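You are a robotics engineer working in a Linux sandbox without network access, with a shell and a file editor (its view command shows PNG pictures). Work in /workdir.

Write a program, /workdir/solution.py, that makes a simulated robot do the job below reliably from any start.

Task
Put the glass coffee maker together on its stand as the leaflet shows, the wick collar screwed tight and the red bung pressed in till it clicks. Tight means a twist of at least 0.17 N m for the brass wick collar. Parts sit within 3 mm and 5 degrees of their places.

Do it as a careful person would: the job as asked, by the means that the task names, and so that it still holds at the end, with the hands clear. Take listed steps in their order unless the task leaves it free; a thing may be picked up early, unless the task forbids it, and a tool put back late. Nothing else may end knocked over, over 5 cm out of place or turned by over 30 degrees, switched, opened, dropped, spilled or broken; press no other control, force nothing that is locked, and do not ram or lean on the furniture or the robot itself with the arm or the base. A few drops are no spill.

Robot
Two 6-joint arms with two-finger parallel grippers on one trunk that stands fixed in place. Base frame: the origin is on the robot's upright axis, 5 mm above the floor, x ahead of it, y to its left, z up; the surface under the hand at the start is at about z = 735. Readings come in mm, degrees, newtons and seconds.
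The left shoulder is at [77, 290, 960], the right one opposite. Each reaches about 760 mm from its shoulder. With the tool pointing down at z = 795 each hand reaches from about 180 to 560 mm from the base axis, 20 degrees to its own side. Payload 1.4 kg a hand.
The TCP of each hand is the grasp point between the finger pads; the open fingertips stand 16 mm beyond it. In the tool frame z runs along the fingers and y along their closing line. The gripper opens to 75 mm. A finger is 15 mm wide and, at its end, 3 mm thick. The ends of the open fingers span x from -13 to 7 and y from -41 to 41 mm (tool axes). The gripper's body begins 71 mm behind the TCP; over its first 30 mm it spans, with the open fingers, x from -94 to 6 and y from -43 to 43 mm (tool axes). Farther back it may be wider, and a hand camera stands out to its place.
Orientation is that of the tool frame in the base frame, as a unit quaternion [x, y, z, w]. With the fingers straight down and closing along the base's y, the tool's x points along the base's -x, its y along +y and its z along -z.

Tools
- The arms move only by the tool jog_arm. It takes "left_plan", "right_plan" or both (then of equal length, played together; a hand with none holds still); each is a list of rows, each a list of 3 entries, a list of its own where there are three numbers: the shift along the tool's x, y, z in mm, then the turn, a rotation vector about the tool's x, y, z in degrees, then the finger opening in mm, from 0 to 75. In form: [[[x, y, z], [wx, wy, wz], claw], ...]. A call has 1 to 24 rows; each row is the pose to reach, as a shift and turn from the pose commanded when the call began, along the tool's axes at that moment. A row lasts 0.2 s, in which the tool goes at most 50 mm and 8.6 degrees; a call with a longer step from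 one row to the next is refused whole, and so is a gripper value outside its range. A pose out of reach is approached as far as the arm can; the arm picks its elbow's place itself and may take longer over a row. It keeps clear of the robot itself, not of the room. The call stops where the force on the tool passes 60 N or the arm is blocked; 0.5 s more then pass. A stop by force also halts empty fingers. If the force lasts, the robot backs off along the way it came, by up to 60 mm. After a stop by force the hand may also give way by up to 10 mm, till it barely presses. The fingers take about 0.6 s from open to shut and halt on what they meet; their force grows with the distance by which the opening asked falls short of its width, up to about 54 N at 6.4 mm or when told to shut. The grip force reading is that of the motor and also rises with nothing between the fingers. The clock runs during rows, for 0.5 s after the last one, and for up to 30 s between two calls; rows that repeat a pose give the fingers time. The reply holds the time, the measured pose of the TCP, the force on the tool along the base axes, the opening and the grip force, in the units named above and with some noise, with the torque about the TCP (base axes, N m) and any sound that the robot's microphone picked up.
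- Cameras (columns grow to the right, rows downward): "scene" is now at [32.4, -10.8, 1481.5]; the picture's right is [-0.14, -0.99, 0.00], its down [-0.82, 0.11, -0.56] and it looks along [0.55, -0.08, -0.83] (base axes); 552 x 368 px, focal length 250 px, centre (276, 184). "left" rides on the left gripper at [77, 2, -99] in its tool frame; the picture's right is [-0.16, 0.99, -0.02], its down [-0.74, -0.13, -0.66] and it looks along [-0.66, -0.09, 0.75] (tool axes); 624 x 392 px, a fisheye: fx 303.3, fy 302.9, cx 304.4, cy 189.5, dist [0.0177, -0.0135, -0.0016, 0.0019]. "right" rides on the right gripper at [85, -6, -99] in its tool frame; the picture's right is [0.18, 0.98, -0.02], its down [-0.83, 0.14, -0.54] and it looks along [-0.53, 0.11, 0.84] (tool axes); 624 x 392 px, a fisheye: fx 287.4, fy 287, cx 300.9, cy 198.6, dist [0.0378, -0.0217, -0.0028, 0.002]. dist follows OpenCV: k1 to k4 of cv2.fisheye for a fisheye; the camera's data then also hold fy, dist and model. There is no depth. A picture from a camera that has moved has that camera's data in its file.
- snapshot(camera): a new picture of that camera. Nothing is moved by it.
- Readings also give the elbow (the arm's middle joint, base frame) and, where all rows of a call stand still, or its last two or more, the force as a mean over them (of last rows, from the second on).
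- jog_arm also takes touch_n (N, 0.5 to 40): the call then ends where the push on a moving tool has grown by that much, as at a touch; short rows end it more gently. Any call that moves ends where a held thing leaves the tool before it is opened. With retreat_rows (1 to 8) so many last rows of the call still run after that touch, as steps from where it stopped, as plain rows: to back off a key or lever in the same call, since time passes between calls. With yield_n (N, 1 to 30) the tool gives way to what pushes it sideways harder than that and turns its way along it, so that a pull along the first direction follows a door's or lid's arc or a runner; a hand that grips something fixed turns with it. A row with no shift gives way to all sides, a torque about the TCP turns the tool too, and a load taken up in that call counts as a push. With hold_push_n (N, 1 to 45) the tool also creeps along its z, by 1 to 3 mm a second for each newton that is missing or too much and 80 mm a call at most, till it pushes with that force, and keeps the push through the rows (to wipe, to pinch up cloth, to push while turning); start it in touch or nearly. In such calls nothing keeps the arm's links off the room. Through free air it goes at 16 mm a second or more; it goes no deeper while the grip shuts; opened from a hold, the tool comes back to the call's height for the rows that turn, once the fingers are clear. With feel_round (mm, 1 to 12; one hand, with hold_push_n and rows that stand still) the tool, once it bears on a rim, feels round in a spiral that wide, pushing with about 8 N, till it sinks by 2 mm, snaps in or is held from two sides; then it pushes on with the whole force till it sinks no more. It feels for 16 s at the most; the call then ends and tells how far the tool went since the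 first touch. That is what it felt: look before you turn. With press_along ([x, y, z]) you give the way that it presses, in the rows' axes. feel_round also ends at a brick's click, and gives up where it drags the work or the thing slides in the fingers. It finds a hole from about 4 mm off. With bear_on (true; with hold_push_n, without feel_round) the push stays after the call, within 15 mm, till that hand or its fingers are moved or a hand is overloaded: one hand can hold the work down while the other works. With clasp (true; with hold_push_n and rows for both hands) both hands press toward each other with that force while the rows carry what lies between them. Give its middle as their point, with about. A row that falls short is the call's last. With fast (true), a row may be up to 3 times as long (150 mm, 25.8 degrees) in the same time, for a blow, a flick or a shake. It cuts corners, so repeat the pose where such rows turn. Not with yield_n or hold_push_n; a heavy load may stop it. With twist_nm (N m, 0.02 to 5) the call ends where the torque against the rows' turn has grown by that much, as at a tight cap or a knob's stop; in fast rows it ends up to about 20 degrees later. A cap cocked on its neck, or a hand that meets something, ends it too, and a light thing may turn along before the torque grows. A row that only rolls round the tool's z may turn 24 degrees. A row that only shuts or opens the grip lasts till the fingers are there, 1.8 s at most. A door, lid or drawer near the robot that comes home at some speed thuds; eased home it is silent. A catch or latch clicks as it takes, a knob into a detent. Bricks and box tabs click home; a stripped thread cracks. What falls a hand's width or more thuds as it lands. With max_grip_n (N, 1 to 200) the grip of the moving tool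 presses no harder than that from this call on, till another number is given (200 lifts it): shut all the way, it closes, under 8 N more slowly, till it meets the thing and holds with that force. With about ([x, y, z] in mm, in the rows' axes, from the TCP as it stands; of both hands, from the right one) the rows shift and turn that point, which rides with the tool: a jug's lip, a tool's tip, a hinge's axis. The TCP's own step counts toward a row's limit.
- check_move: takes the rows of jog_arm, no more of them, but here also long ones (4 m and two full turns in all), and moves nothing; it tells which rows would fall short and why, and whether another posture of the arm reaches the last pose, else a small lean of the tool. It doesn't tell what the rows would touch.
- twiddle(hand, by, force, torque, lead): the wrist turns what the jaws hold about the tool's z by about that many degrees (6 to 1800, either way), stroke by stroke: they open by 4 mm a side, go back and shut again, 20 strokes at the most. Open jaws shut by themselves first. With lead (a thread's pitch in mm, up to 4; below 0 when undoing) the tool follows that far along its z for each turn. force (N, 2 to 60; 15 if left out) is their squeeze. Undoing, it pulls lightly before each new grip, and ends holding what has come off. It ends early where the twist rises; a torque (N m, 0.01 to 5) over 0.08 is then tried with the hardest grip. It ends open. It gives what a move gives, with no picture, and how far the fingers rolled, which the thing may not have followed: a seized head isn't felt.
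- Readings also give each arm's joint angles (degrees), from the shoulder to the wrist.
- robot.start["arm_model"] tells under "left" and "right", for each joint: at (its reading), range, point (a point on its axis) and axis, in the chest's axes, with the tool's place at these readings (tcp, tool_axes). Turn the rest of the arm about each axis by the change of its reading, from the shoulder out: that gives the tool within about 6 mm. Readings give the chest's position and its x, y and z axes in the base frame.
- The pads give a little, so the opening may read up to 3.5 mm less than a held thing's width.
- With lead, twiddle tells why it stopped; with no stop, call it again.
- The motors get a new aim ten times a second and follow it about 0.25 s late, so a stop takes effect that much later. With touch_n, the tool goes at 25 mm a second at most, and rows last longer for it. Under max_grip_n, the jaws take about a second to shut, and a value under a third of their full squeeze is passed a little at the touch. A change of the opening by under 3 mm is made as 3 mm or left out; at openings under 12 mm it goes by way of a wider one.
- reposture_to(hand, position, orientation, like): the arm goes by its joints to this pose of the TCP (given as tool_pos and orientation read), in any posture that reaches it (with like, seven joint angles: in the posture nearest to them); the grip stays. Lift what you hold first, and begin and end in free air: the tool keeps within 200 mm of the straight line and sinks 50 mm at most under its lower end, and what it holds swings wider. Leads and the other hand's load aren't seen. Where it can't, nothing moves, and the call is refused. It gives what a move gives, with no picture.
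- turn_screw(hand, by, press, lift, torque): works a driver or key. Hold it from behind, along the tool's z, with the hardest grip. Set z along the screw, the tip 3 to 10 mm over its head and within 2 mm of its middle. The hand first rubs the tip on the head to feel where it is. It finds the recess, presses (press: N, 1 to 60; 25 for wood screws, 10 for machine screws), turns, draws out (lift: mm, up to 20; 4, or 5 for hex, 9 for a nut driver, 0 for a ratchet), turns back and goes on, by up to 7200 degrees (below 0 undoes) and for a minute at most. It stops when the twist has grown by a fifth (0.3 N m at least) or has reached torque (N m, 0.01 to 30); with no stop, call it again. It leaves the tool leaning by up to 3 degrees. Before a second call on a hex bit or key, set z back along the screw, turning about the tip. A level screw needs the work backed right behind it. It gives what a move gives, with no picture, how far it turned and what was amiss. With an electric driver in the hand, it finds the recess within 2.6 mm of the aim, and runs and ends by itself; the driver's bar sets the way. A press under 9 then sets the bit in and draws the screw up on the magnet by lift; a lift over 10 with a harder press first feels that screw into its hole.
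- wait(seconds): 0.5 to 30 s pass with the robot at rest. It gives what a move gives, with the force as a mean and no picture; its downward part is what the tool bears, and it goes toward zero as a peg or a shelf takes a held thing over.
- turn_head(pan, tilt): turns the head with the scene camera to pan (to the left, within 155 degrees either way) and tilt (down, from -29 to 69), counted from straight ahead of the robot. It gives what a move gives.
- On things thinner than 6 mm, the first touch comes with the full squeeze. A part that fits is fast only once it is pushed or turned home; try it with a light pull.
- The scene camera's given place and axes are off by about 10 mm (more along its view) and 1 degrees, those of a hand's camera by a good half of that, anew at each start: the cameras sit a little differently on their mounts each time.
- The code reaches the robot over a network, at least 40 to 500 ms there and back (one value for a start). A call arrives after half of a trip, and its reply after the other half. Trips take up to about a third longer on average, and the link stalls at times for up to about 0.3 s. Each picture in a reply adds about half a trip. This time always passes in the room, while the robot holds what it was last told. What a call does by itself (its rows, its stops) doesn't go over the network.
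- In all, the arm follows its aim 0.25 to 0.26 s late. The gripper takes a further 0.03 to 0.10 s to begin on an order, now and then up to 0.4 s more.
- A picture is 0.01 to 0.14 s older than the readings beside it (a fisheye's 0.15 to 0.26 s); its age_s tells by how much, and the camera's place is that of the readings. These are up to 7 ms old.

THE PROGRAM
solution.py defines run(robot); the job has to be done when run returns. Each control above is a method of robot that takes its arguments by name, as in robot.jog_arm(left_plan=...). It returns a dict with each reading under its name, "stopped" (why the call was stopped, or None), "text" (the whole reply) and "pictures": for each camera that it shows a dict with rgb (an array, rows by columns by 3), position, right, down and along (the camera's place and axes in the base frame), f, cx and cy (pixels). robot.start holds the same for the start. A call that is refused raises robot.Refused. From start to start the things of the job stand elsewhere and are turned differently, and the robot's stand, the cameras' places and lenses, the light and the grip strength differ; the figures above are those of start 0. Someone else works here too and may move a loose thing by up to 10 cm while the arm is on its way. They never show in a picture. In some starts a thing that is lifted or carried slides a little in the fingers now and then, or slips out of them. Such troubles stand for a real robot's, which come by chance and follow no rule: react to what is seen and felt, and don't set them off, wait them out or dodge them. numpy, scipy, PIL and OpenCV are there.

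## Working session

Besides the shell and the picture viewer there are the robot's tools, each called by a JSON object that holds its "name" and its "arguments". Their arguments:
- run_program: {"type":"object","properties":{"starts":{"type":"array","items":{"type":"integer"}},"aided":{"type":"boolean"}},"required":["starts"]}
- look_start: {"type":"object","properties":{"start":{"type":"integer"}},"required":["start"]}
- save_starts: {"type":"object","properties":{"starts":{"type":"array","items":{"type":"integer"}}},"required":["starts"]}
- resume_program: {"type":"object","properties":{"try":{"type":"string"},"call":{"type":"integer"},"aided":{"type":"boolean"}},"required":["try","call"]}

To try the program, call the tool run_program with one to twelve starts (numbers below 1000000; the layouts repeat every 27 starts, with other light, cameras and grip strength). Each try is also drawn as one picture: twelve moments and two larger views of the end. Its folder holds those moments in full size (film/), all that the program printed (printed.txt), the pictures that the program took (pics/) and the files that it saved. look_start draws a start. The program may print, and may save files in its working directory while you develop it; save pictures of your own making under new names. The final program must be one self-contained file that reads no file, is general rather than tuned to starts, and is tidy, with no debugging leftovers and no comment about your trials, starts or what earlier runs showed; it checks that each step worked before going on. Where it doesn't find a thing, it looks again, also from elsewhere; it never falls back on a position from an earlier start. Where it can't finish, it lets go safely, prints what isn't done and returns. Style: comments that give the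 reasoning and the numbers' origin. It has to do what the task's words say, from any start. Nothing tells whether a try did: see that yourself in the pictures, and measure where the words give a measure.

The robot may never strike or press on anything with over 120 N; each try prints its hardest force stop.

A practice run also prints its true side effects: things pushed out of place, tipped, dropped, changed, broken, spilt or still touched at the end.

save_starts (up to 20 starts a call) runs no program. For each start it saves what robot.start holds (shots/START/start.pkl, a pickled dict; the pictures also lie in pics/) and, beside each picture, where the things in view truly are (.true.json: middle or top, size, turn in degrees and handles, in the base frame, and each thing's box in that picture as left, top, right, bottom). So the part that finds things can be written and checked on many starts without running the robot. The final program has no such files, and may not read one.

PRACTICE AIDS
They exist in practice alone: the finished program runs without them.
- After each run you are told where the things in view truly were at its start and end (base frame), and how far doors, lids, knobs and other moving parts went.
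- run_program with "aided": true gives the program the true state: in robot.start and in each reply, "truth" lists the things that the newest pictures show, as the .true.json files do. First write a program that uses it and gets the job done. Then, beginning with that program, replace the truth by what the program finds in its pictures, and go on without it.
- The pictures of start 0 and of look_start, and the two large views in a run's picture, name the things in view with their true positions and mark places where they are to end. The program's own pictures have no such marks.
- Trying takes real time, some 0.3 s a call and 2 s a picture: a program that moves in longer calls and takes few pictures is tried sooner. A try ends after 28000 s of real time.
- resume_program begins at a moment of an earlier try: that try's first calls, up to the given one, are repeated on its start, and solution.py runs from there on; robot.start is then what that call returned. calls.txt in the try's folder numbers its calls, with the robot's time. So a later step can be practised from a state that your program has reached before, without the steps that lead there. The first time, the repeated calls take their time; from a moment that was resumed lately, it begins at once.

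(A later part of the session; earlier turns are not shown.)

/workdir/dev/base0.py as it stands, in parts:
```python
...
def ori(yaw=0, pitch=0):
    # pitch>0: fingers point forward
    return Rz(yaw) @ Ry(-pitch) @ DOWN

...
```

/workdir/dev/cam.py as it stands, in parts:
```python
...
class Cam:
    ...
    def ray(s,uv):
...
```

View /workdir/v/a.png

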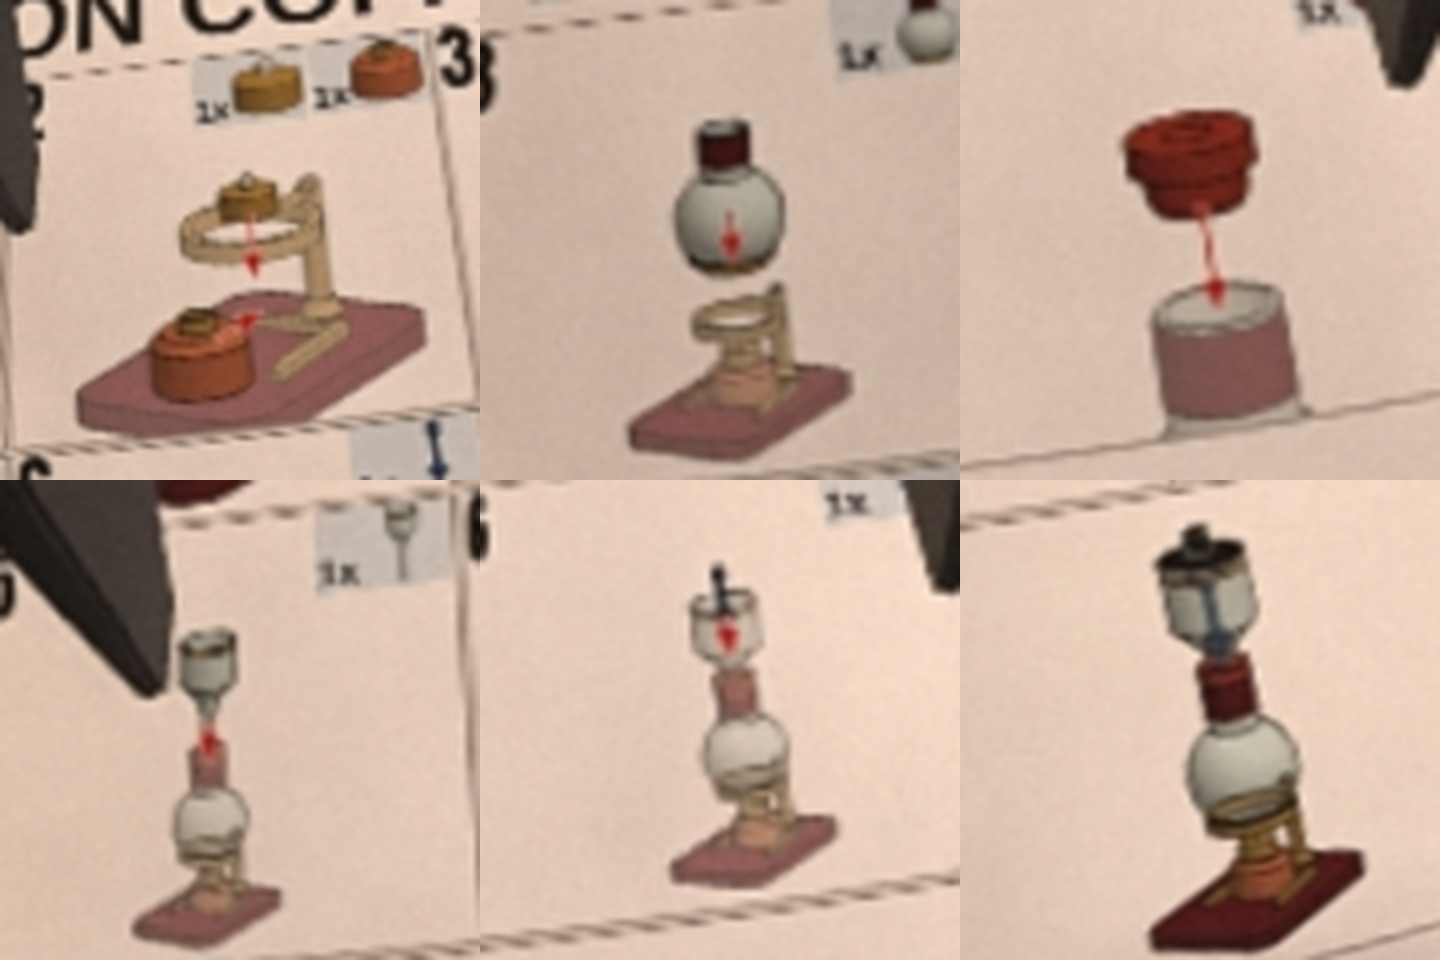

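```bash
cd /workdir; cat > dev/kin.py <<'EOF'
import numpy as np, pickle
from scipy.spatial.transform import Rotation as Rot
def rotm(a,t):
    K=np.array([[0,-a[2],a[1]],[a[2],0,-a[0]],[-a[1],a[0],0]]); return np.eye(3)+np.sin(t)*K+(1-np.cos(t))*K@K
class Kin:
    def __init__(s,start,h):
        m=start['arm_model'][h]; I=[0,1,3,4,5,6]
        s.at=np.array(m['at'])[I]; s.rng=np.array(m['range'])[I]
        C=np.array(start['chest axes']).T; c=np.array(start['chest position'])
        C=np.eye(3)
        s.pt=np.array(m['point'])[I]@C.T+c; s.ax=np.array(m['axis'])[I]@C.T; s.ax/=np.linalg.norm(s.ax,axis=1)[:,None]
        s.tcp=C@np.array(m['tcp'])+c; s.R=Rot.from_matrix(C@np.array(m['tool_axes']).T).as_matrix()
    def fk(s,q,full=False):
        R=np.eye(3);t=np.zeros(3);P=[];A=[]
        for i in range(6):
            P.append(R@s.pt[i]+t);A.append(R@s.ax[i])
            r=rotm(s.ax[i],np.radians(q[i]-s.at[i]))
            t=t+R@(s.pt[i]-r@s.pt[i]);R=R@r
        if full: return R@s.tcp+t,R@s.R,np.array(P),np.array(A)
        return R@s.tcp+t,R@s.R
    def ik(s,p,R,q0=None):
        q=s.at.copy() if q0 is None else q0.copy()
        for it in range(60):
            p1,R1,P,A=s.fk(q,True)
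            e=np.r_[p-p1,200*Rot.from_matrix(R@R1.T).as_rotvec()]
            if np.linalg.norm(e)<0.05: break
            J=np.vstack([np.cross(A,p1-P).T,200*A.T])
            dq=np.degrees(np.linalg.solve(J.T@J+100*np.eye(6),J.T@e))
            dq*=min(1,20/np.abs(dq).max())
            q=np.clip(q+dq,s.rng[:,0],s.rng[:,1])
        return q,np.linalg.norm(e)
def q6(r,h): return np.array(r[h+'_joint angles'])[[0,1,3,4,5,6]]
EOF
python3 -c "
import sys; sys.path.insert(0,'dev')
from kin import *
from base0 import *
np.set_printoptions(precision=1,suppress=True,linewidth=200)
st,log=pickle.load(open('runs/003_start0/log.pkl','rb'))
K={h:Kin(st,h) for h in ('left','right')}
for n,k,r in log[::6]:
    if n!='jog_arm': continue
    h='left' if 'left_plan' in k else 'right'
    p,R=K[h].fk(q6(r,h)); print(h,q6(r,h),p-r[h+'_tool_pos'],Rot.from_matrix(R.T@Rot.from_quat(r[h+'_orientation']).as_matrix()).as_rotvec(degrees=True))
p,R,P,A=K['left'].fk(np.array([0,0,90,0,90,0.]),True);print(p,R,P,A,sep='\n')
# reach along radial for pitch, z
for pitch in (0,15,30,45,60,75,90,105):
    out=[]
    for z in (750,780,850,900,950,1000,1050,1100,1150):
        ok=[]
        q=None
        for r in range(200,820,10):
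            q,e=K['left'].ik(np.array([60+r,300,z]),ori(0,pitch),q)
            if e<0.5 and q[2]>25: ok.append(r)
        out.append(f'{min(ok)}-{max(ok)}' if ok else '   -   ')
    print(pitch,out)
"

```

```text
left [  5.7   6.8 101.2  27.   87.4  -2.9] [ 0.1 -0.3  0.1] [-0.   0.1  0. ]
left [ 30.   27.7 109.4  14.2  65.6 -45.8] [ 0.3 -0.7  0.1] [ 0.   0.2 -0.1]
left [ 39.9  21.8 130.1  -3.3 115.9  37. ] [-0.3  0.  -0.3] [ 0.1 -0.  -0.2]
left [ 35.6  -3.5 146.8  15.7 105.5  37.4] [ 0.1 -0.3 -0.2] [-0.1  0.   0. ]
left [ 2.1 35.3 77.5 76.  87.5  6.3] [-0.1 -0.1 -0.6] [ 0.1 -0.1  0. ]
left [-3.   8.5 99.4 81.1 88.8  1.1] [ 0.3  0.1 -0.1] [0.  0.1 0. ]
right [ -6.    8.6 151.  -14.2  86.5  -5.1] [ 0.  -0.2 -0.5] [-0.1 -0.1 -0. ]
right [ -9.7  25.  120.9 -10.5  83.5  -6.9] [ 0.1 -0.3 -0.1] [-0.1  0.   0. ]
right [-7.5 49.6 28.6 87.7 88.1 -7.2] [-0.1 -0.3 -0.1] [-0.  -0.1  0.1]
[ 565.4  299.9 1239.8]
[[ 0.  0.  1.]
 [ 0.  1. -0.]
 [-1.  0.  0.]]
[[  60.1  299.9  918.9]
 [  80.1  299.9  959.8]
 [  80.1  299.9 1223.9]
 [ 325.1  299.9 1283.8]
 [ 399.1  299.8 1323.3]
 [ 434.4  299.9 1283.7]]
[[ 0.  0. -1.]
 [ 0.  1.  0.]
 [ 0.  1.  0.]
 [ 0.  1.  0.]
 [ 0. -0.  1.]
 [-1.  0. -0.]]
0 ['200-480', '200-480', '200-470', '200-450', '200-410', '200-350', '   -   ', '   -   ', '   -   ']
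15 ['200-550', '200-540', '200-530', '200-510', '200-490', '200-460', '200-410', '   -   ', '   -   ']
30 ['200-610', '200-610', '200-600', '200-580', '200-560', '200-530', '200-500', '200-450', '220-360']
45 ['250-670', '250-670', '200-660', '200-650', '200-630', '200-610', '200-580', '200-540', '200-490']
60 ['330-710', '290-710', '280-710', '200-710', '200-690', '200-680', '200-650', '200-620', '200-580']
75 ['   -   ', '440-740', '340-750', '320-750', '220-740', '200-730', '200-710', '200-690', '200-660']
90 ['   -   ', '570-750', '530-760', '470-770', '340-770', '240-760', '220-750', '200-740', '200-710']
105 ['   -   ', '   -   ', '650-760', '620-770', '   -   ', '510-770', '320-770', '230-760', '200-740']
```

```bash
cd /workdir; python3 -c "
import pickle
st,log=pickle.load(open('runs/003_start0/log.pkl','rb'))
keys=set()
for i,(n,k,r) in enumerate(log):
    for kk in r:
        if kk not in keys: keys.add(kk); 
        else: continue
        if i>1: print(i,kk,':',r[kk])
print(log[1][2]['text'][:300]); print('...'); print([l for l in log[1][2]['text'].split('\n') if not l.startswith(('left_','right_'))])
for i,(n,k,r) in enumerate(log):
    if n=='snapshot':
        t=[t for t in r['truth'] if 'lid' in t['name']]
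        if t: print(i,t[0]['centre'],end='; ')
"; python3 -c "import torch" ; python3 -c "import numba"; python3 -c "import matplotlib; print('mpl')"; pip list 2>/dev/null | head -40; which gcc g++ cc
```

```text
2 taken : 
50 right joints allow a turn about the tool's z of : [120.0, -120.0]
66 right hand out of reach, approached as far as the arm can : row 2 (row 2: joint 4 at its end (1 is at the shoulder); short by 22.0 mm and 7.0 degrees)
time_s: 4.3
left_tool_pos: [695.8, 275.6, 983.2]
left_orientation: [0.093, 0.908, -0.04, 0.407]
left_force: [-8.5, 0.2, -0.7]
left_wrist_torque: [-0.01, -0.09, 0.0]
left_width: 74.9
left_grasp_force: 0.1
left_joint angles: [0.6, 62.1, 0.0, 20.2, 50.0, 81.9, -7.6]
left_elbow: [313.1, 296.9, 1084.1]
l
...
['time_s: 4.3', 'left hand out of reach, approached as far as the arm can: row 6 (row 6: the arm is stretched; short by 10.0 mm and 0.0 degrees)', "left joints allow a turn about the tool's z of: [10.0, -40.0]", 'chest position: [0.1, -0.1, 959.8]', 'chest axes: [[1.0, 0.0, 0.0], [0.0, 1.0, 0.0], [0.0, 0.0, 1.0]]', 'head pan, tilt: [-7.8, 56.3]']
2 [390.0, 116.0, 753.0]; 4 [390.0, 116.0, 753.0]; 6 [390.0, 116.0, 753.0]; 8 [390.0, 116.0, 753.0]; 10 [390.0, 116.0, 753.0]; 12 [390.0, 116.0, 753.0]; 14 [390.0, 116.0, 753.0]; 16 [390.0, 116.0, 753.0]; 18 [390.0, 116.0, 753.0]; 21 [390.0, 116.0, 753.0]; 23 [390.0, 116.0, 753.0]; 25 [390.0, 116.0, 753.0]; 27 [390.0, 116.0, 753.0]; 29 [390.0, 116.0, 753.0]; 31 [334.0, 116.0, 753.0]; 33 [334.0, 116.0, 753.0]; 35 [334.0, 116.0, 753.0]; 37 [334.0, 116.0, 753.0]; 39 [334.0, 116.0, 753.0]; 41 [334.0, 116.0, 753.0]; 43 [334.0, 116.0, 753.0]; 45 [334.0, 116.0, 753.0]; 47 [334.0, 116.0, 753.0]; 49 [334.0, 116.0, 753.0]; 51 [334.0, 116.0, 753.0]; 53 [334.0, 116.0, 753.0]; 55 [334.0, 116.0, 753.0]; 57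 [334.0, 116.0, 753.0]; 59 [334.0, 116.0, 753.0]; 61 [334.0, 116.0, 753.0]; 63 [334.0, 116.0, 753.0]; 65 [334.0, 116.0, 753.0]; 67 [334.0, 116.0, 753.0]; 69 [334.0, 116.0, 753.0]; 71 [334.0, 116.0, 753.0]; Traceback (most recent call last):
  File "<string>", line 1, in <module>
    import torch
ModuleNotFoundError: No module named 'torch'
Traceback (most recent call last):
  File "<string>", line 1, in <module>
    import numba
ModuleNotFoundError: No module named 'numba'
Traceback (most recent call last):
  File "<string>", line 1, in <module>
    import matplotlib; print('mpl')
    ^^^^^^^^^^^^^^^^^
ModuleNotFoundError: No module named 'matplotlib'
which: no gcc in (/usr/local/sbin:/usr/local/bin:/usr/sbin:/usr/bin:/sbin:/bin)
which: no g++ in (/usr/local/sbin:/usr/local/bin:/usr/sbin:/usr/bin:/sbin:/bin)
which: no cc in (/usr/local/sbin:/usr/local/bin:/usr/sbin:/usr/bin:/sbin:/bin)
```

```bash
cd /workdir; cat > dev/base1.py <<'EOF'
import numpy as np, cv2, pickle, os, sys
sys.path.insert(0,'/workdir/dev')
from scipy.spatial.transform import Rotation as Rot
from kin import *
DOWN = np.diag([-1.0, 1.0, -1.0])
def Rz(a): return Rot.from_euler('z', a, degrees=True).as_matrix()
def Ry(a): return Rot.from_euler('y', a, degrees=True).as_matrix()
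def Rx(a): return Rot.from_euler('x', a, degrees=True).as_matrix()
def ori(yaw=0, pitch=0, roll=0): return Rz(yaw) @ Ry(-pitch) @ DOWN @ Rz(roll)
HP=np.array([[x,y,16] for x in(-13,7) for y in (-41,0,41)]+[[x,y,z] for x in(-94,-44,6) for y in (-45,0,45) for z in(-71,-110)]+[[x,y,-30] for x in(-55,7) for y in (-43,43)]+[[x,y,z] for x in(45,75,110) for y in (-25,25) for z in(-80,-125)],float)
class Dev:
    def __init__(s, robot):
        s.r = robot; s.last = robot.start; s.log = []
        s.w = {h: 75 for h in ('left', 'right')}
        s.K = {h: Kin(robot.start,h) for h in ('left','right')}
        s.truth={}
        s.note(robot.start)
    def note(s,r):
        for t in r.get('truth') or []: s.truth[t['name'].split()[-1]]=t
    def pose(s, h):
        return np.array(s.last[h + '_tool_pos'], float), Rot.from_quat(s.last[h + '_orientation']).as_matrix()
    def call(s, name, **k):
        r = getattr(s.r, name)(**k)
        if 'left_tool_pos' in r: s.last = r
        s.log.append((name, k, r)); s.note(r)
        return r
    def clear(s,p,R,m=15):
        P=HP@R.T+p
        for n,t in s.truth.items():
            if n=='leaflet': continue
            rad=max(t['size'][:2])/2+m+(15 if n=='stand' else 0)
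            if np.any((np.linalg.norm(P[:,:2]-t['centre'][:2],axis=1)<rad)&(P[:,2]<t['foot_top_z'][1]+m)): return False
        zt=s.truth['stand']['foot_top_z'][0]
        return P[:,2].min()>zt+m and P[:,0].max()<660
    def pathok(s,h,p,R,p0=None,R0=None,m=15):
        if p0 is None: p0,R0=s.pose(h)
        q=q6(s.last,h); rv=Rot.from_matrix(R0.T @ R).as_rotvec()
        for t in np.linspace(0,1,16)[1:]:
            pp=p0+(np.array(p)-p0)*t; RR=R0@Rot.from_rotvec(rv*t).as_matrix()
            q,e=s.K[h].ik(pp,RR,q)
            if e>0.5 or q[2]<25 or abs(q[3])>85 or abs(q[5])>110 or not 10<q[4]<170 or not s.clear(pp,RR,m): return False
        return True
    def move(s, h, p, R=None, w=None, step=35, ang=7, hold=0, **k):
        p0, R0 = s.pose(h)
        p = np.array(p, float); R = R0 if R is None else R
        if w is not None: s.w[h] = w
        d = R0.T @ (p - p0); rv = Rot.from_matrix(R0.T @ R).as_rotvec(degrees=True)
        n = max(1, int(np.ceil(max(np.linalg.norm(d) / step, np.linalg.norm(rv) / ang))))
        if n + hold > 24:
            s.move(h, (p0 + p) / 2, R0 @ Rot.from_rotvec(rv / 2, degrees=True).as_matrix(), None, step, ang, 0, **k)
            return s.move(h, p, R, None, step, ang, hold, **k)
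        rows = [[list(d * min(i, n) / n), list(rv * min(i, n) / n), s.w[h]] for i in range(1, n + 1 + hold)]
        r = s.call('jog_arm', **{h + '_plan': rows}, **k)
        if r['stopped']: print('STOPPED', r['stopped'])
        return r
    def snap(s,h): return s.call('snapshot',camera=h)
    def save(s):
        pickle.dump((s.r.start, s.log), open('log.pkl', 'wb'))
EOF
cat > dev/e3.py <<'EOF'
def run(robot):
    d = Dev(robot); rng=np.random.default_rng(1)
    try:
        for h,sg in (('left',1),('right',-1)): d.move(h,[250,sg*520,1000],ori(sg*30,20))
        d.snap('scene')
        for h,sg in (('left',1),('right',-1)):
            n=0;tries=0
            while n<48 and tries<4000:
                tries+=1
                p=np.array([rng.uniform(260,600),sg*rng.uniform(-130,400),rng.uniform(770,1130) if n%3==0 else rng.uniform(770,950)])
                az=np.degrees(np.arctan2(p[1]-sg*300,p[0]-60))
                pitch=rng.uniform(0,80) if n%4 else rng.uniform(0,15)
                R=ori(az+rng.uniform(-35,35),pitch)
                if not d.clear(p,R,22) or not d.pathok(h,p,R,m=22): continue
                d.move(h,p,R,hold=2); d.snap(h); n+=1
            p,R=d.pose(h); d.move(h,[p[0]-40,p[1],max(p[2],1030)],ori(-sg*10,50))
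            d.move(h,[250,sg*520,1000],ori(sg*30,20))
    finally:
        d.save()
EOF
cat dev/base1.py dev/e3.py > solution.py
```

```text
(no output)
```

{"name": "run_program", "arguments": {"starts": [0,5], "aided": true}}

```text
start 0: the program ran to its end; ended at 371 s after 199 calls; force stops 0; side effects: none; picture: runs/004_start0/film.png
truly, at the start (base frame, mm): coffee maker stand middle [521.0, -139.0, 780.0], turned -68.0 degrees; copper spirit burner middle [402.0, -326.0, 754.0], turned -110.0 degrees; glass globe middle [481.0, 211.0, 798.0], turned -94.0 degrees; glass funnel middle [585.0, -363.0, 846.0], turned -88.0 degrees; blue filter rod middle [582.0, -273.0, 801.0], turned -88.0 degrees; black funnel lid middle [390.0, 116.0, 753.0], turned -119.0 degrees; brass wick collar middle [497.0, 34.0, 746.0], turned -81.0 degrees; red rubber bung middle [396.0, 20.0, 749.0], turned -116.0 degrees
truly, at the end (base frame, mm): coffee maker stand middle [521.0, -139.0, 780.0], turned -68.0 degrees; copper spirit burner middle [402.0, -326.0, 754.0], turned -110.0 degrees; glass globe middle [481.0, 211.0, 798.0], turned -94.0 degrees; glass funnel middle [585.0, -363.0, 846.0], turned -88.0 degrees; blue filter rod middle [582.0, -273.0, 801.0], turned -88.0 degrees; black funnel lid middle [390.0, 116.0, 753.0], turned -119.0 degrees; brass wick collar middle [497.0, 34.0, 746.0], turned -81.0 degrees; red rubber bung middle [396.0, 20.0, 749.0], turned -116.0 degrees

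start 5: the program ran to its end; ended at 284 s after 199 calls; force stops 0; side effects: none; picture: runs/004_start5/film.png
truly, at the start (base frame, mm): coffee maker stand middle [481.0, -97.0, 777.0], turned -100.0 degrees; copper spirit burner middle [474.0, 51.0, 751.0], turned -88.0 degrees; glass globe middle [563.0, 192.0, 795.0], turned -85.0 degrees; glass funnel middle [538.0, -348.0, 843.0], turned -92.0 degrees; blue filter rod middle [541.0, -258.0, 798.0], turned -92.0 degrees; black funnel lid middle [352.0, -208.0, 750.0], turned -114.0 degrees; brass wick collar middle [395.0, 153.0, 743.0], turned -114.0 degrees; red rubber bung middle [463.0, 165.0, 746.0], turned -101.0 degrees
truly, at the end (base frame, mm): coffee maker stand middle [481.0, -97.0, 777.0], turned -100.0 degrees; copper spirit burner middle [474.0, 51.0, 751.0], turned -88.0 degrees; glass globe middle [563.0, 192.0, 795.0], turned -85.0 degrees; glass funnel middle [538.0, -348.0, 843.0], turned -92.0 degrees; blue filter rod middle [541.0, -258.0, 798.0], turned -92.0 degrees; black funnel lid middle [352.0, -208.0, 750.0], turned -114.0 degrees; brass wick collar middle [395.0, 153.0, 743.0], turned -114.0 degrees; red rubber bung middle [463.0, 165.0, 746.0], turned -101.0 degrees
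```

```bash
cd /workdir; cat > dev/sfm.py <<'EOF'
import sys,pickle,numpy as np,cv2
sys.path.insert(0,'/workdir/dev')
from cam import *; from kin import *
from scipy.sparse.csgraph import connected_components
from scipy import sparse
def load(run):
    st,log=pickle.load(open(f'{run}/log.pkl','rb')); V=[];last=st;prev=st
    for n,k,r in log:
        if n=='snapshot':
            h=k['camera']
            if h=='scene': continue
            V.append(dict(h=h,pic=r['pictures'][h],q=q6(last,h),qprev=q6(prev,h),p=np.array(last[h+'_tool_pos']),R=Rot.from_quat(last[h+'_orientation']).as_matrix(),w=last[h+'_width']))
        elif 'left_tool_pos' in r: prev=last;last=r
    return st,V
if __name__=='__main__':
    run=sys.argv[1]; st,V=load(run)
    masks={}
    for h in('left','right'):
        A=np.array([v['pic']['rgb'].max(2) for v in V if v['h']==h]).astype(np.float32)
        m=(np.percentile(A,97,axis=0)>125).astype(np.uint8)
        m=cv2.morphologyEx(m,cv2.MORPH_CLOSE,np.ones((3,3)))
        sd=np.percentile(A,97,axis=0)-np.percentile(A,3,axis=0)
        masks[h]=cv2.erode(((m>0)|(sd>70)).astype(np.uint8),np.ones((7,7)))
    cv2.imwrite('v/m.png',np.hstack([masks['left'],masks['right']])*255)
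    sift=cv2.SIFT_create(1500,contrastThreshold=0.015,enable_precise_upscale=True)
    for v in V:
        g=cv2.cvtColor(v['pic']['rgb'],cv2.COLOR_RGB2GRAY); g=(255*(g/255.)**0.7).astype(np.uint8)
        kp,de=sift.detectAndCompute(g,masks[v['h']])
        v['uv']=np.array([k.pt for k in kp]); v['sz']=np.array([k.size for k in kp]); de=np.sqrt(de/de.sum(1,keepdims=True)); v['de']=de.astype(np.float32); v['cam']=Cam(v['pic']); v['ray']=v['cam'].ray(v['uv'])
    print([len(v['uv']) for v in V])
    off=np.cumsum([0]+[len(v['uv']) for v in V]); E=[]
    for i,a in enumerate(V):
        for j in range(i+1,len(V)):
            b=V[j]
            if a['cam'].R[:,2]@b['cam'].R[:,2]<0.6: continue
            S=a['de']@b['de'].T; m=S.argmax(1); s1=S[np.arange(len(m)),m]; back=S.argmax(0); S[np.arange(len(m)),m]=0; s2=S.max(1)
            ok=((2-2*s1)<0.64*(2-2*s2))&(back[m]==np.arange(len(m)))
            I=np.nonzero(ok)[0];J=m[I]
            t=b['cam'].p-a['cam'].p;t/=np.linalg.norm(t)
            ra,rb=a['ray'][I],b['ray'][J]
            ok=np.abs(np.cross(ra,rb)@t)<0.12; I,J,ra,rb=I[ok],J[ok],ra[ok],rb[ok]
            if len(I)<15: continue
            qa=ra@a['cam'].R;qb=rb@b['cam'].R
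            ok=(qa[:,2]>.25)&(qb[:,2]>.25);I,J,qa,qb=I[ok],J[ok],qa[ok],qb[ok]
            if len(I)<15: continue
            Em,inl=cv2.findEssentialMat(qa[:,:2]/qa[:,2:],qb[:,:2]/qb[:,2:],np.eye(3),cv2.RANSAC,0.999,0.004)
            if inl is None or inl.sum()<15: continue
            inl=inl.ravel()>0; E.append(np.c_[I[inl]+off[i],J[inl]+off[j]])
    E=np.vstack(E); N=off[-1]
    n,lab=connected_components(sparse.coo_matrix((np.ones(len(E)),(E[:,0],E[:,1])),(N,N)),directed=False)
    vi=np.repeat(np.arange(len(V)),np.diff(off)); cnt=np.bincount(lab)
    uniq=np.bincount(np.unique(lab*1000+vi)//1000,minlength=n)
    good=(cnt>=3)&(uniq>=0.85*cnt); sel=good[lab]
    _,pi=np.unique(lab[sel],return_inverse=True)
    uv=np.vstack([v['uv'] for v in V])[sel]; sz=np.concatenate([v['sz'] for v in V])[sel]
    print(len(E),good.sum(),sel.sum(),np.bincount(vi[sel]))
    pickle.dump((vi[sel],pi,uv,sz),open(f'{run}/tracks.pkl','wb'))
EOF
time python3 dev/sfm.py runs/004_start0;  python3 dev/sfm.py runs/004_start5
```

```text
[475, 952, 632, 683, 729, 1028, 744, 777, 601, 1060, 1095, 1125, 877, 811, 1078, 970, 642, 1107, 729, 802, 360, 1045, 817, 364, 747, 1246, 923, 1089, 656, 895, 593, 789, 753, 1158, 746, 624, 880, 1089, 1105, 709, 958, 947, 694, 1087, 729, 1024, 661, 533, 826, 686, 997, 898, 681, 884, 610, 959, 494, 602, 766, 949, 501, 1053, 1103, 688, 666, 1043, 917, 919, 495, 1000, 702, 626, 828, 893, 896, 691, 626, 886, 852, 514, 654, 812, 1121, 1013, 814, 1058, 1017, 939, 618, 883, 1017, 858, 747, 857, 851, 1046]
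71955 2729 19155 [ 99 213 217 163 170 280 230 179  52 317 362 125 212 245 361 307  88 205
 237 251  80 388 118  79 160  85 293 342 113 244 139 185 180 260 172 158
 210 225 210 199 238 223 237 255  88 307 203  85 177 171 294 178 212 239
  93 216  80 113 143 293 133 336 248 117 140 276 188 299  92 383 148  90
 232 181 259 205 117 126 205  65 112 229 332 196 172 137 287 211 174 169
 223 175 176 222 243 259]
[517, 928, 1018, 803, 681, 823, 917, 1027, 712, 672, 950, 736, 862, 1189, 858, 755, 899, 674, 1008, 723, 647, 1249, 895, 1075, 431, 715, 1182, 1121, 326, 1249, 1223, 683, 853, 1059, 1040, 754, 418, 997, 588, 916, 621, 1271, 582, 642, 693, 1169, 663, 648, 528, 690, 501, 469, 314, 504, 456, 581, 463, 603, 605, 617, 605, 594, 544, 511, 462, 762, 613, 622, 569, 470, 545, 623, 524, 656, 536, 741, 515, 586, 720, 525, 489, 351, 489, 396, 557, 603, 675, 592, 448, 604, 644, 652, 498, 614, 547, 407]
62330 2249 15450 [104 215 276 239 203 231 222 226 185 198 284 188 246 246 269 234 234 132
 186 219 181 371 238 349 116 180 170 110  61 121 272 170 239 358 191 228
  79 291 170 309 161 266 181 173 193 278 179  99 135  72 136 131   8 140
  83  78 131  75 145  64 193 127  80  69  89 223 166 148 137  64 113 156
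 112 137  53 193  64  45 192 118  95  80  58  15 103  87 144 139  65 150
 155 173 110 176  83  69]
real	0m46.080s
user	1m25.359s
sys	0m1.505s
```

View /workdir/v/m.png

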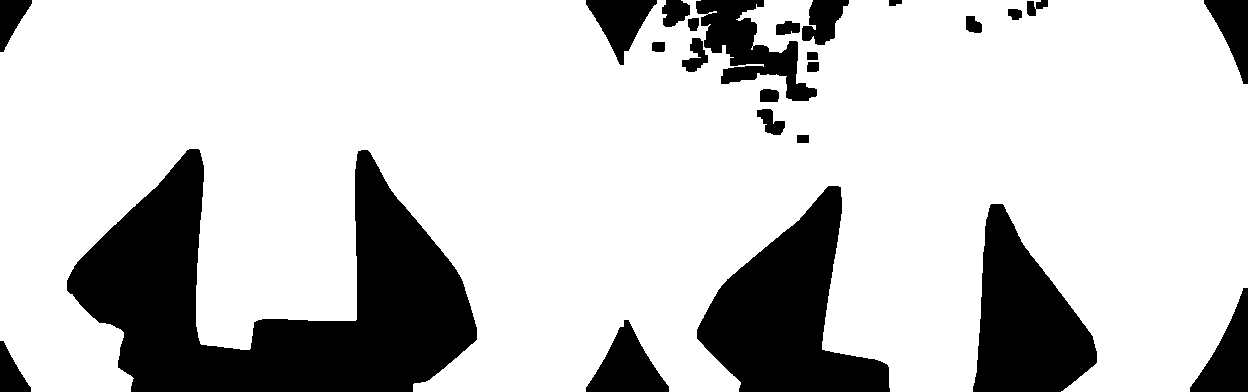

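```bash
cd /workdir; cat > dev/ba.py <<'EOF'
import sys,pickle,numpy as np
sys.path.insert(0,'/workdir/dev')
from sfm import *
np.set_printoptions(precision=2,suppress=True,linewidth=200)
def projq(q,f,c,k):
    r=np.linalg.norm(q[:,:2],axis=-1); t=np.arctan2(r,q[:,2]); t2=t*t
    td=t*(1+t2*(k[:,0]+t2*(k[:,1]+t2*(k[:,2]+t2*k[:,3]))))
    return q[:,:2]*(td/np.maximum(r,1e-9))[:,None]*f+c
def skew(v):
    z=np.zeros(len(v)); return np.array([[z,-v[:,2],v[:,1]],[v[:,2],z,-v[:,0]],[-v[:,1],v[:,0],z]]).transpose(2,0,1)
def run_ba(run,intr=True):
    st,V=load(run); vi,pi,uv,sz=pickle.load(open(f'{run}/tracks.pkl','rb'))
    C=[Cam(v['pic']) for v in V]; P0=np.array([c.p for c in C]); R0=Rot.from_matrix(np.array([c.R for c in C])).as_matrix(); P=P0.copy();R=R0.copy()
    f=np.array([c.f for c in C]);cc=np.array([c.c for c in C]);k=np.array([c.k for c in C]); hi=np.array([v['h']=='right' for v in V]).astype(int)
    n=len(V);m=pi.max()+1
    rays=np.zeros((len(vi),3))
    for i in range(n): rays[vi==i]=C[i].ray(uv[vi==i])
    M=np.eye(3)-rays[:,:,None]*rays[:,None,:];A=np.zeros((m,3,3));b=np.zeros((m,3));np.add.at(A,pi,M);np.add.at(b,pi,np.einsum('nij,nj->ni',M,P[vi]))
    g=np.zeros((m,3));np.add.at(g,pi,P[vi]+rays*500);g/=np.bincount(pi)[:,None]
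    X=np.linalg.solve(A+1e-3*np.eye(3),(b+1e-3*g)[...,None])[...,0]
    I=np.zeros((2,4)); NP=6*n+8
    for it,s in enumerate([20]*4+[8]*4+[3]*5+[1.5]*5+[0.8]*12):
        q=np.einsum('nji,nj->ni',R[vi],X[pi]-P[vi]); F=f[vi]*(1+I[hi[vi],:1]);CC=cc[vi]+I[hi[vi],1:3];KK=k[vi].copy();KK[:,0]+=I[hi[vi],3]
        u=projq(q,F,CC,KK); r=u-uv
        Jq=np.stack([(projq(q+e*.01,F,CC,KK)-u)/.01 for e in np.eye(3)],-1)
        JX=Jq@R[vi].transpose(0,2,1); Jc=np.concatenate([-JX,JX@skew(X[pi]-P[vi])],-1)
        K2=KK.copy();K2[:,0]+=1e-3
        Ji=np.stack([u-CC,np.tile([1.,0],(len(u),1)),np.tile([0,1.],(len(u),1)),(projq(q,F,CC,K2)-u)*1e3],-1)
        e=np.linalg.norm(r,axis=1); w=1/(1+(e/s)**2)/np.maximum(1,sz/4)**2/0.25; sw=np.sqrt(w)[:,None,None]
        rows=np.arange(2*len(u)).reshape(-1,2,1)
        def sp(J,col,N): return sparse.csr_matrix(((J*sw).ravel(),(np.broadcast_to(rows,J.shape).ravel(),np.broadcast_to(col[:,None,:],J.shape).ravel())),(2*len(u),N))
        A_=sp(Jc,6*vi[:,None]+np.arange(6),NP)+sp(Ji,6*n+4*hi[vi][:,None]+np.arange(4),NP);B_=sp(JX,3*pi[:,None]+np.arange(3),3*m);rr=(r*sw[:,:,0]).ravel()
        H=np.zeros((m,3,3));np.add.at(H,pi,(JX*sw).transpose(0,2,1)@(JX*sw));H+=np.eye(3)*1e-5+1e-3*H*np.eye(3)*(it<20)
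        Hi=sparse.bsr_matrix((np.linalg.inv(H),np.arange(m),np.arange(m+1))).tocsr()
        W=A_.T@B_;S=(A_.T@A_-W@Hi@W.T).toarray();gg=A_.T@rr-W@(Hi@(B_.T@rr))
        pr=np.r_[np.tile([1/20]*3+[1/.1]*3,n),np.tile([1/.02,1/3,1/3,1/.02] if intr and it>12 else [1e5]*4,2)]**2
        d0=np.r_[np.c_[P-P0,Rot.from_matrix(R@R0.transpose(0,2,1)).as_rotvec()].ravel(),I.ravel()]
        d=-np.linalg.solve(S+np.diag(pr),gg+pr*d0);dX=-(Hi@(B_.T@rr+W.T@d)).reshape(-1,3)
        D=d[:6*n].reshape(n,6);P+=D[:,:3];R=Rot.from_rotvec(D[:,3:]).as_matrix()@R;X+=dX*np.minimum(1,300/np.linalg.norm(dX,axis=1))[:,None];I+=d[6*n:].reshape(2,4)
    print('median',np.median(e),(e<1).mean(),'intr',np.round(I,4).tolist())
    pickle.dump((P,R,X,I,np.bincount(vi[e<1],minlength=n),np.bincount(pi[e<1],minlength=m)),open(f'{run}/ba.pkl','wb'))
    return st,V,P0,R0,P,R
if __name__=='__main__':
    st,V,P0,R0,P,R=run_ba(sys.argv[1])
    for i in list(range(0,96,5)): print(V[i]['h'],V[i]['q'],P[i]-P0[i],Rot.from_matrix(R0[i].T@R[i]).as_rotvec(degrees=True))
EOF
time python3 dev/ba.py runs/004_start0;  python3 dev/ba.py runs/004_start5 | head -1
```

```text
median 0.44660210387940424 0.7219002871312973 intr [[0.0004, 1.0528, 0.2032, -0.0004], [-0.0005, 0.5517, 0.5552, -0.0003]]
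left [-11.   28.6 104.8  32.7  87.1 -12.6] [-1.21 -3.65  2.23] [ 1.92 -0.   -0.45]
left [ 36.3 -11.2 129.4  28.8  94.3   6.7] [-5.62 -2.81  3.5 ] [ 1.6  -0.01 -0.57]
left [ 31.1  16.4 110.4   6.5 111.1  17.8] [-3.88 -7.85 -4.65] [ 1.92 -0.03  0.03]
left [14.1  6.  86.  32.3 90.5  0.3] [ 0.32 -6.15 -2.97] [ 1.9   0.16 -0.57]
left [-18.5  18.6 121.   27.6  91.5   7.5] [ 2.26 -4.04  2.96] [1.64 0.38 0.4 ]
left [ 40.   32.   94.4  11.2  61.4 -28. ] [-4.24  4.67 -6.44] [ 1.05  0.64 -1.85]
left [ 20.5   1.9 136.   22.   90.   -0.6] [-5.08 -3.26  5.48] [ 1.67 -0.16 -0.5 ]
left [-7.9 51.2 51.9 55.2 95.5 14.3] [ 4.33 -8.51 -4.59] [1.94 0.34 0.28]
left [ 28.   37.3  64.6  66.1  85.7 -18.7] [-1.72 -2.43  0.77] [ 1.39 -0.29 -1.02]
left [39.4 19.3 72.5 63.3 95.7 12.8] [-1.44 -6.55  2.61] [ 1.72 -0.09 -0.4 ]
right [ 38.6 -12.4 148.2   7.6 107.1  21.4] [2.33 7.44 1.51] [-2.93 -2.67  0.06]
right [ 63.2  22.7 129.8 -46.8 116.1   7.4] [-7.85 10.88  8.59] [-1.65 -3.8   0.46]
right [  8.6  19.8 119.4  33.3  91.    8.8] [ 2.15  2.35 -7.89] [-2.07 -2.86 -1.72]
right [30.6 46.  59.8 45.7 97.8 13.5] [ 4.42 10.67 -7.51] [-2.23 -2.63 -0.86]
right [-17.3  -1.6 115.2  56.3  84.  -31.1] [ 3.85 -3.3   1.14] [ 0.9  -3.19 -2.2 ]
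right [  0.8 -11.8 112.8  62.3  86.1 -13.2] [ 6.56 -1.22  0.9 ] [-0.61 -3.13 -1.98]
right [  6.9   6.5 138.8  30.   89.7  -4.6] [ 0.04  0.08 -5.34] [-1.45 -3.11 -2.  ]
right [-31.4   8.  171.3 -69.4  56.9 -10.7] [-1.47 -3.73  7.77] [-0.23 -2.63 -2.06]
right [-14.1  -9.3 109.   51.2  90.1  -0.6] [ 7.7 -4.5 -1.6] [-1.49 -3.16 -1.83]
right [ 40.6  25.9 121.  -26.4 106.8  10. ] [-1.75 11.5   2.43] [-1.96 -3.04  0.  ]
median 0.41216861066369814 0.7392233009708737 intr [[0.0007, 1.0869, 0.3962, -0.0005], [-0.0009, 1.3169, 0.4477, 0.0001]]
real	0m2.871s
user	0m2.922s
sys	0m0.119s
```

```bash
cd /workdir; cat > dev/fitkin.py <<'EOF'
import sys,pickle,numpy as np
sys.path.insert(0,'/workdir/dev')
from sfm import *
from scipy.optimize import least_squares
np.set_printoptions(precision=2,suppress=True,linewidth=200)
run=sys.argv[1]
st,V=load(run);P,R,X,I,nin,npt=pickle.load(open(f'{run}/ba.pkl','rb'))
K={h:Kin(st,h) for h in('left','right')}
def grav(k,q):
    p,Rt,Pj,A=k.fk(q,True)
    # rough masses
    ms=[(1,(Pj[1]+Pj[2])/2,1.4),(2,(Pj[2]+Pj[3])/2,1.0),(3,(Pj[3]+Pj[4])/2,.45),(4,Pj[5],.4),(5,p+Rt@[-40,0,-95],.7)]
    t=np.zeros(6)
    for j,c,m in ms:
        for i in range(j+1): t[i]+=A[i]@np.cross(c-Pj[i],[0,0,-9.81*m])/1000
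    return t
for i,v in enumerate(V):
    v['P']=P[i];v['Rc']=R[i];v['tau']=grav(K[v['h']],v['q']);c=Cam(v['pic']);v['mp']=v['R'].T@(c.p-v['p']);v['mR']=v['R'].T@c.R
    v['p0'],v['R0']=K[v['h']].fk(v['q'])
V=[v for i,v in enumerate(V) if nin[i]>40]
def resid(x,mode,ret=False):
    Rw=Rot.from_rotvec(x[:3],degrees=True).as_matrix();o=[]
    for v in V:
        y=x[7:37] if v['h']=='left' else x[37:67]
        dq=y[:6].copy()
        if mode>=1: dq+=y[12:18]*v['tau']
        if mode>=2: dq+=y[18:24]*np.tanh(v['tau']/0.1)
        if mode>=3: dq+=y[24:30]*np.sign(v['q']-v['qprev'])
        p,Rt=K[v['h']].fk(v['q']+dq); p=p-v['p0']+v['p'];Rt=Rt@v['R0'].T@v['R']
        pc=p+Rt@(v['mp']+y[6:9]);Rc=Rt@Rot.from_rotvec(y[9:12],degrees=True).as_matrix()@v['mR']
        o.append(np.r_[pc-(Rw@(v['P']-[400,0,950])*(1+x[6])+x[3:6]+[400,0,950]),5*Rot.from_matrix(Rc@(Rw@v['Rc']).T).as_rotvec(degrees=True)])
    if ret: return np.array(o)/[1,1,1,5,5,5]
    return np.r_[np.ravel(o),x*0.02]
x=np.zeros(67)
for mode in range(4):
    x=least_squares(resid,x,args=(mode,),loss='soft_l1',max_nfev=12).x
    o=resid(x,mode,True);print('mode',mode,'rms',o.std(0),'world',x[:6],x[6])
    if mode in(1,3):
      for y in(x[7:37],x[37:67]): print('   off',y[:6],'mount',y[6:12],'\n       flex',y[12:18],'play',y[18:24],'dir',y[24:30])
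print(np.array([v['tau'] for v in V]).min(0),np.array([v['tau'] for v in V]).max(0))
EOF
python3 dev/fitkin.py runs/004_start0;python3 dev/fitkin.py runs/004_start5
```

```text
mode 0 rms [0.85 0.82 0.94 0.11 0.15 0.14] world [-0.09 -1.    1.12  0.34  6.76  0.81] -0.00968689729717251
mode 1 rms [0.86 0.79 0.91 0.07 0.12 0.13] world [-0.1  -1.02  1.11 -0.24  6.74  0.53] -0.010657391928911982
   off [-0.9   0.54 -0.16 -0.04  0.02 -1.6 ] mount [  3.76 -11.15  -5.21  -0.24  -0.12  -2.16] 
       flex [-0.    0.03  0.02  0.29  0.89 -1.55] play [ 0. -0. -0.  0. -0. -0.] dir [ 0. -0.  0. -0.  0. -0.]
   off [ 1.95  0.03  0.08 -3.03  3.77  0.79] mount [-3.85  2.74  1.59 -0.08 -0.49  0.27] 
       flex [ 0.    0.04  0.01  0.15  0.74 -2.39] play [0. 0. 0. 0. 0. 0.] dir [0. 0. 0. 0. 0. 0.]
mode 2 rms [0.84 0.79 0.89 0.07 0.1  0.12] world [-0.11 -1.02  1.11 -0.26  6.76  0.46] -0.010619965467813419
mode 3 rms [0.77 0.79 0.9  0.07 0.11 0.08] world [-0.11 -1.02  1.12 -0.1   6.86  0.46] -0.011049424226525186
   off [-0.93  0.45 -0.16 -0.11 -0.01  0.64] mount [ 3.88 -6.26 -5.07 -0.27 -0.2   0.08] 
       flex [-0.    0.02  0.04  0.25  0.99  0.57] play [-0.    0.23 -0.16  0.15  0.03  4.97] dir [-0.08  0.01  0.03  0.01 -0.02  0.  ]
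   off [ 1.96  0.04  0.03 -2.97  3.78  0.97] mount [-3.83  2.4   1.6  -0.08 -0.49  0.08] 
       flex [ 0.    0.04  0.    0.15  0.5  -0.2 ] play [ 0.    0.04  0.03 -0.05  0.05 -0.91] dir [-0.09 -0.02 -0.01 -0.01 -0.01 -0.01]
[ 0.   -1.17  2.69  0.06 -0.3  -0.  ] [ 0.   12.65  6.53  1.52  0.29  0.  ]
mode 0 rms [1.44 0.97 1.28 0.14 0.2  0.14] world [ 0.39 -0.15 -2.44  7.15 -1.41 -6.13] -0.008395310061582893
mode 1 rms [1.18 0.79 1.   0.09 0.13 0.12] world [ 0.42 -0.21 -2.54  6.33 -1.79 -5.33] -0.010132904156564041
   off [ 1.1   0.4  -0.36 -3.41 -0.68  2.72] mount [-7.07 14.46  2.59 -0.25  0.02  3.48] 
       flex [ 0.    0.08  0.02  0.25  0.94 -2.02] play [-0.  0.  0.  0.  0.  0.] dir [ 0.  0. -0.  0. -0. -0.]
   off [-1.74 -0.01  0.52 -1.15 -0.79  3.39] mount [ 1.36  9.45  2.9  -0.22  0.22  1.85] 
       flex [-0.    0.06  0.06  0.17  1.05 -4.75] play [0. 0. 0. 0. 0. 0.] dir [0. 0. 0. 0. 0. 0.]
mode 2 rms [1.17 0.78 0.99 0.09 0.13 0.12] world [ 0.41 -0.22 -2.55  6.34 -1.82 -5.46] -0.010190241740298188
mode 3 rms [1.2  0.75 0.98 0.09 0.13 0.1 ] world [ 0.42 -0.21 -2.55  6.49 -1.72 -5.4 ] -0.010550570417066954
   off [ 1.1   0.33 -0.29 -2.87 -0.69  4.31] mount [-7.96 17.89  2.67 -0.25 -0.02  5.08] 
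       flex [-0.    0.07  0.06  0.25  0.57  0.06] play [ 0.    0.19 -0.29 -0.53  0.08  0.94] dir [-0.06 -0.02 -0.04 -0.05 -0.01 -0.  ]
   off [-1.73  0.02  0.24 -1.31 -0.81  2.79] mount [ 1.26 10.95  2.84 -0.2   0.23  2.48] 
       flex [-0.    0.06  0.07  0.15  1.59 -0.53] play [ 0.    0.02  0.24  0.13 -0.1  -5.57] dir [-0.06  0.    0.01  0.01 -0.02 -0.03]
[ 0.   -1.4   2.76  0.06 -0.3  -0.  ] [ 0.   12.65  6.59  1.52  0.23  0.  ]
```

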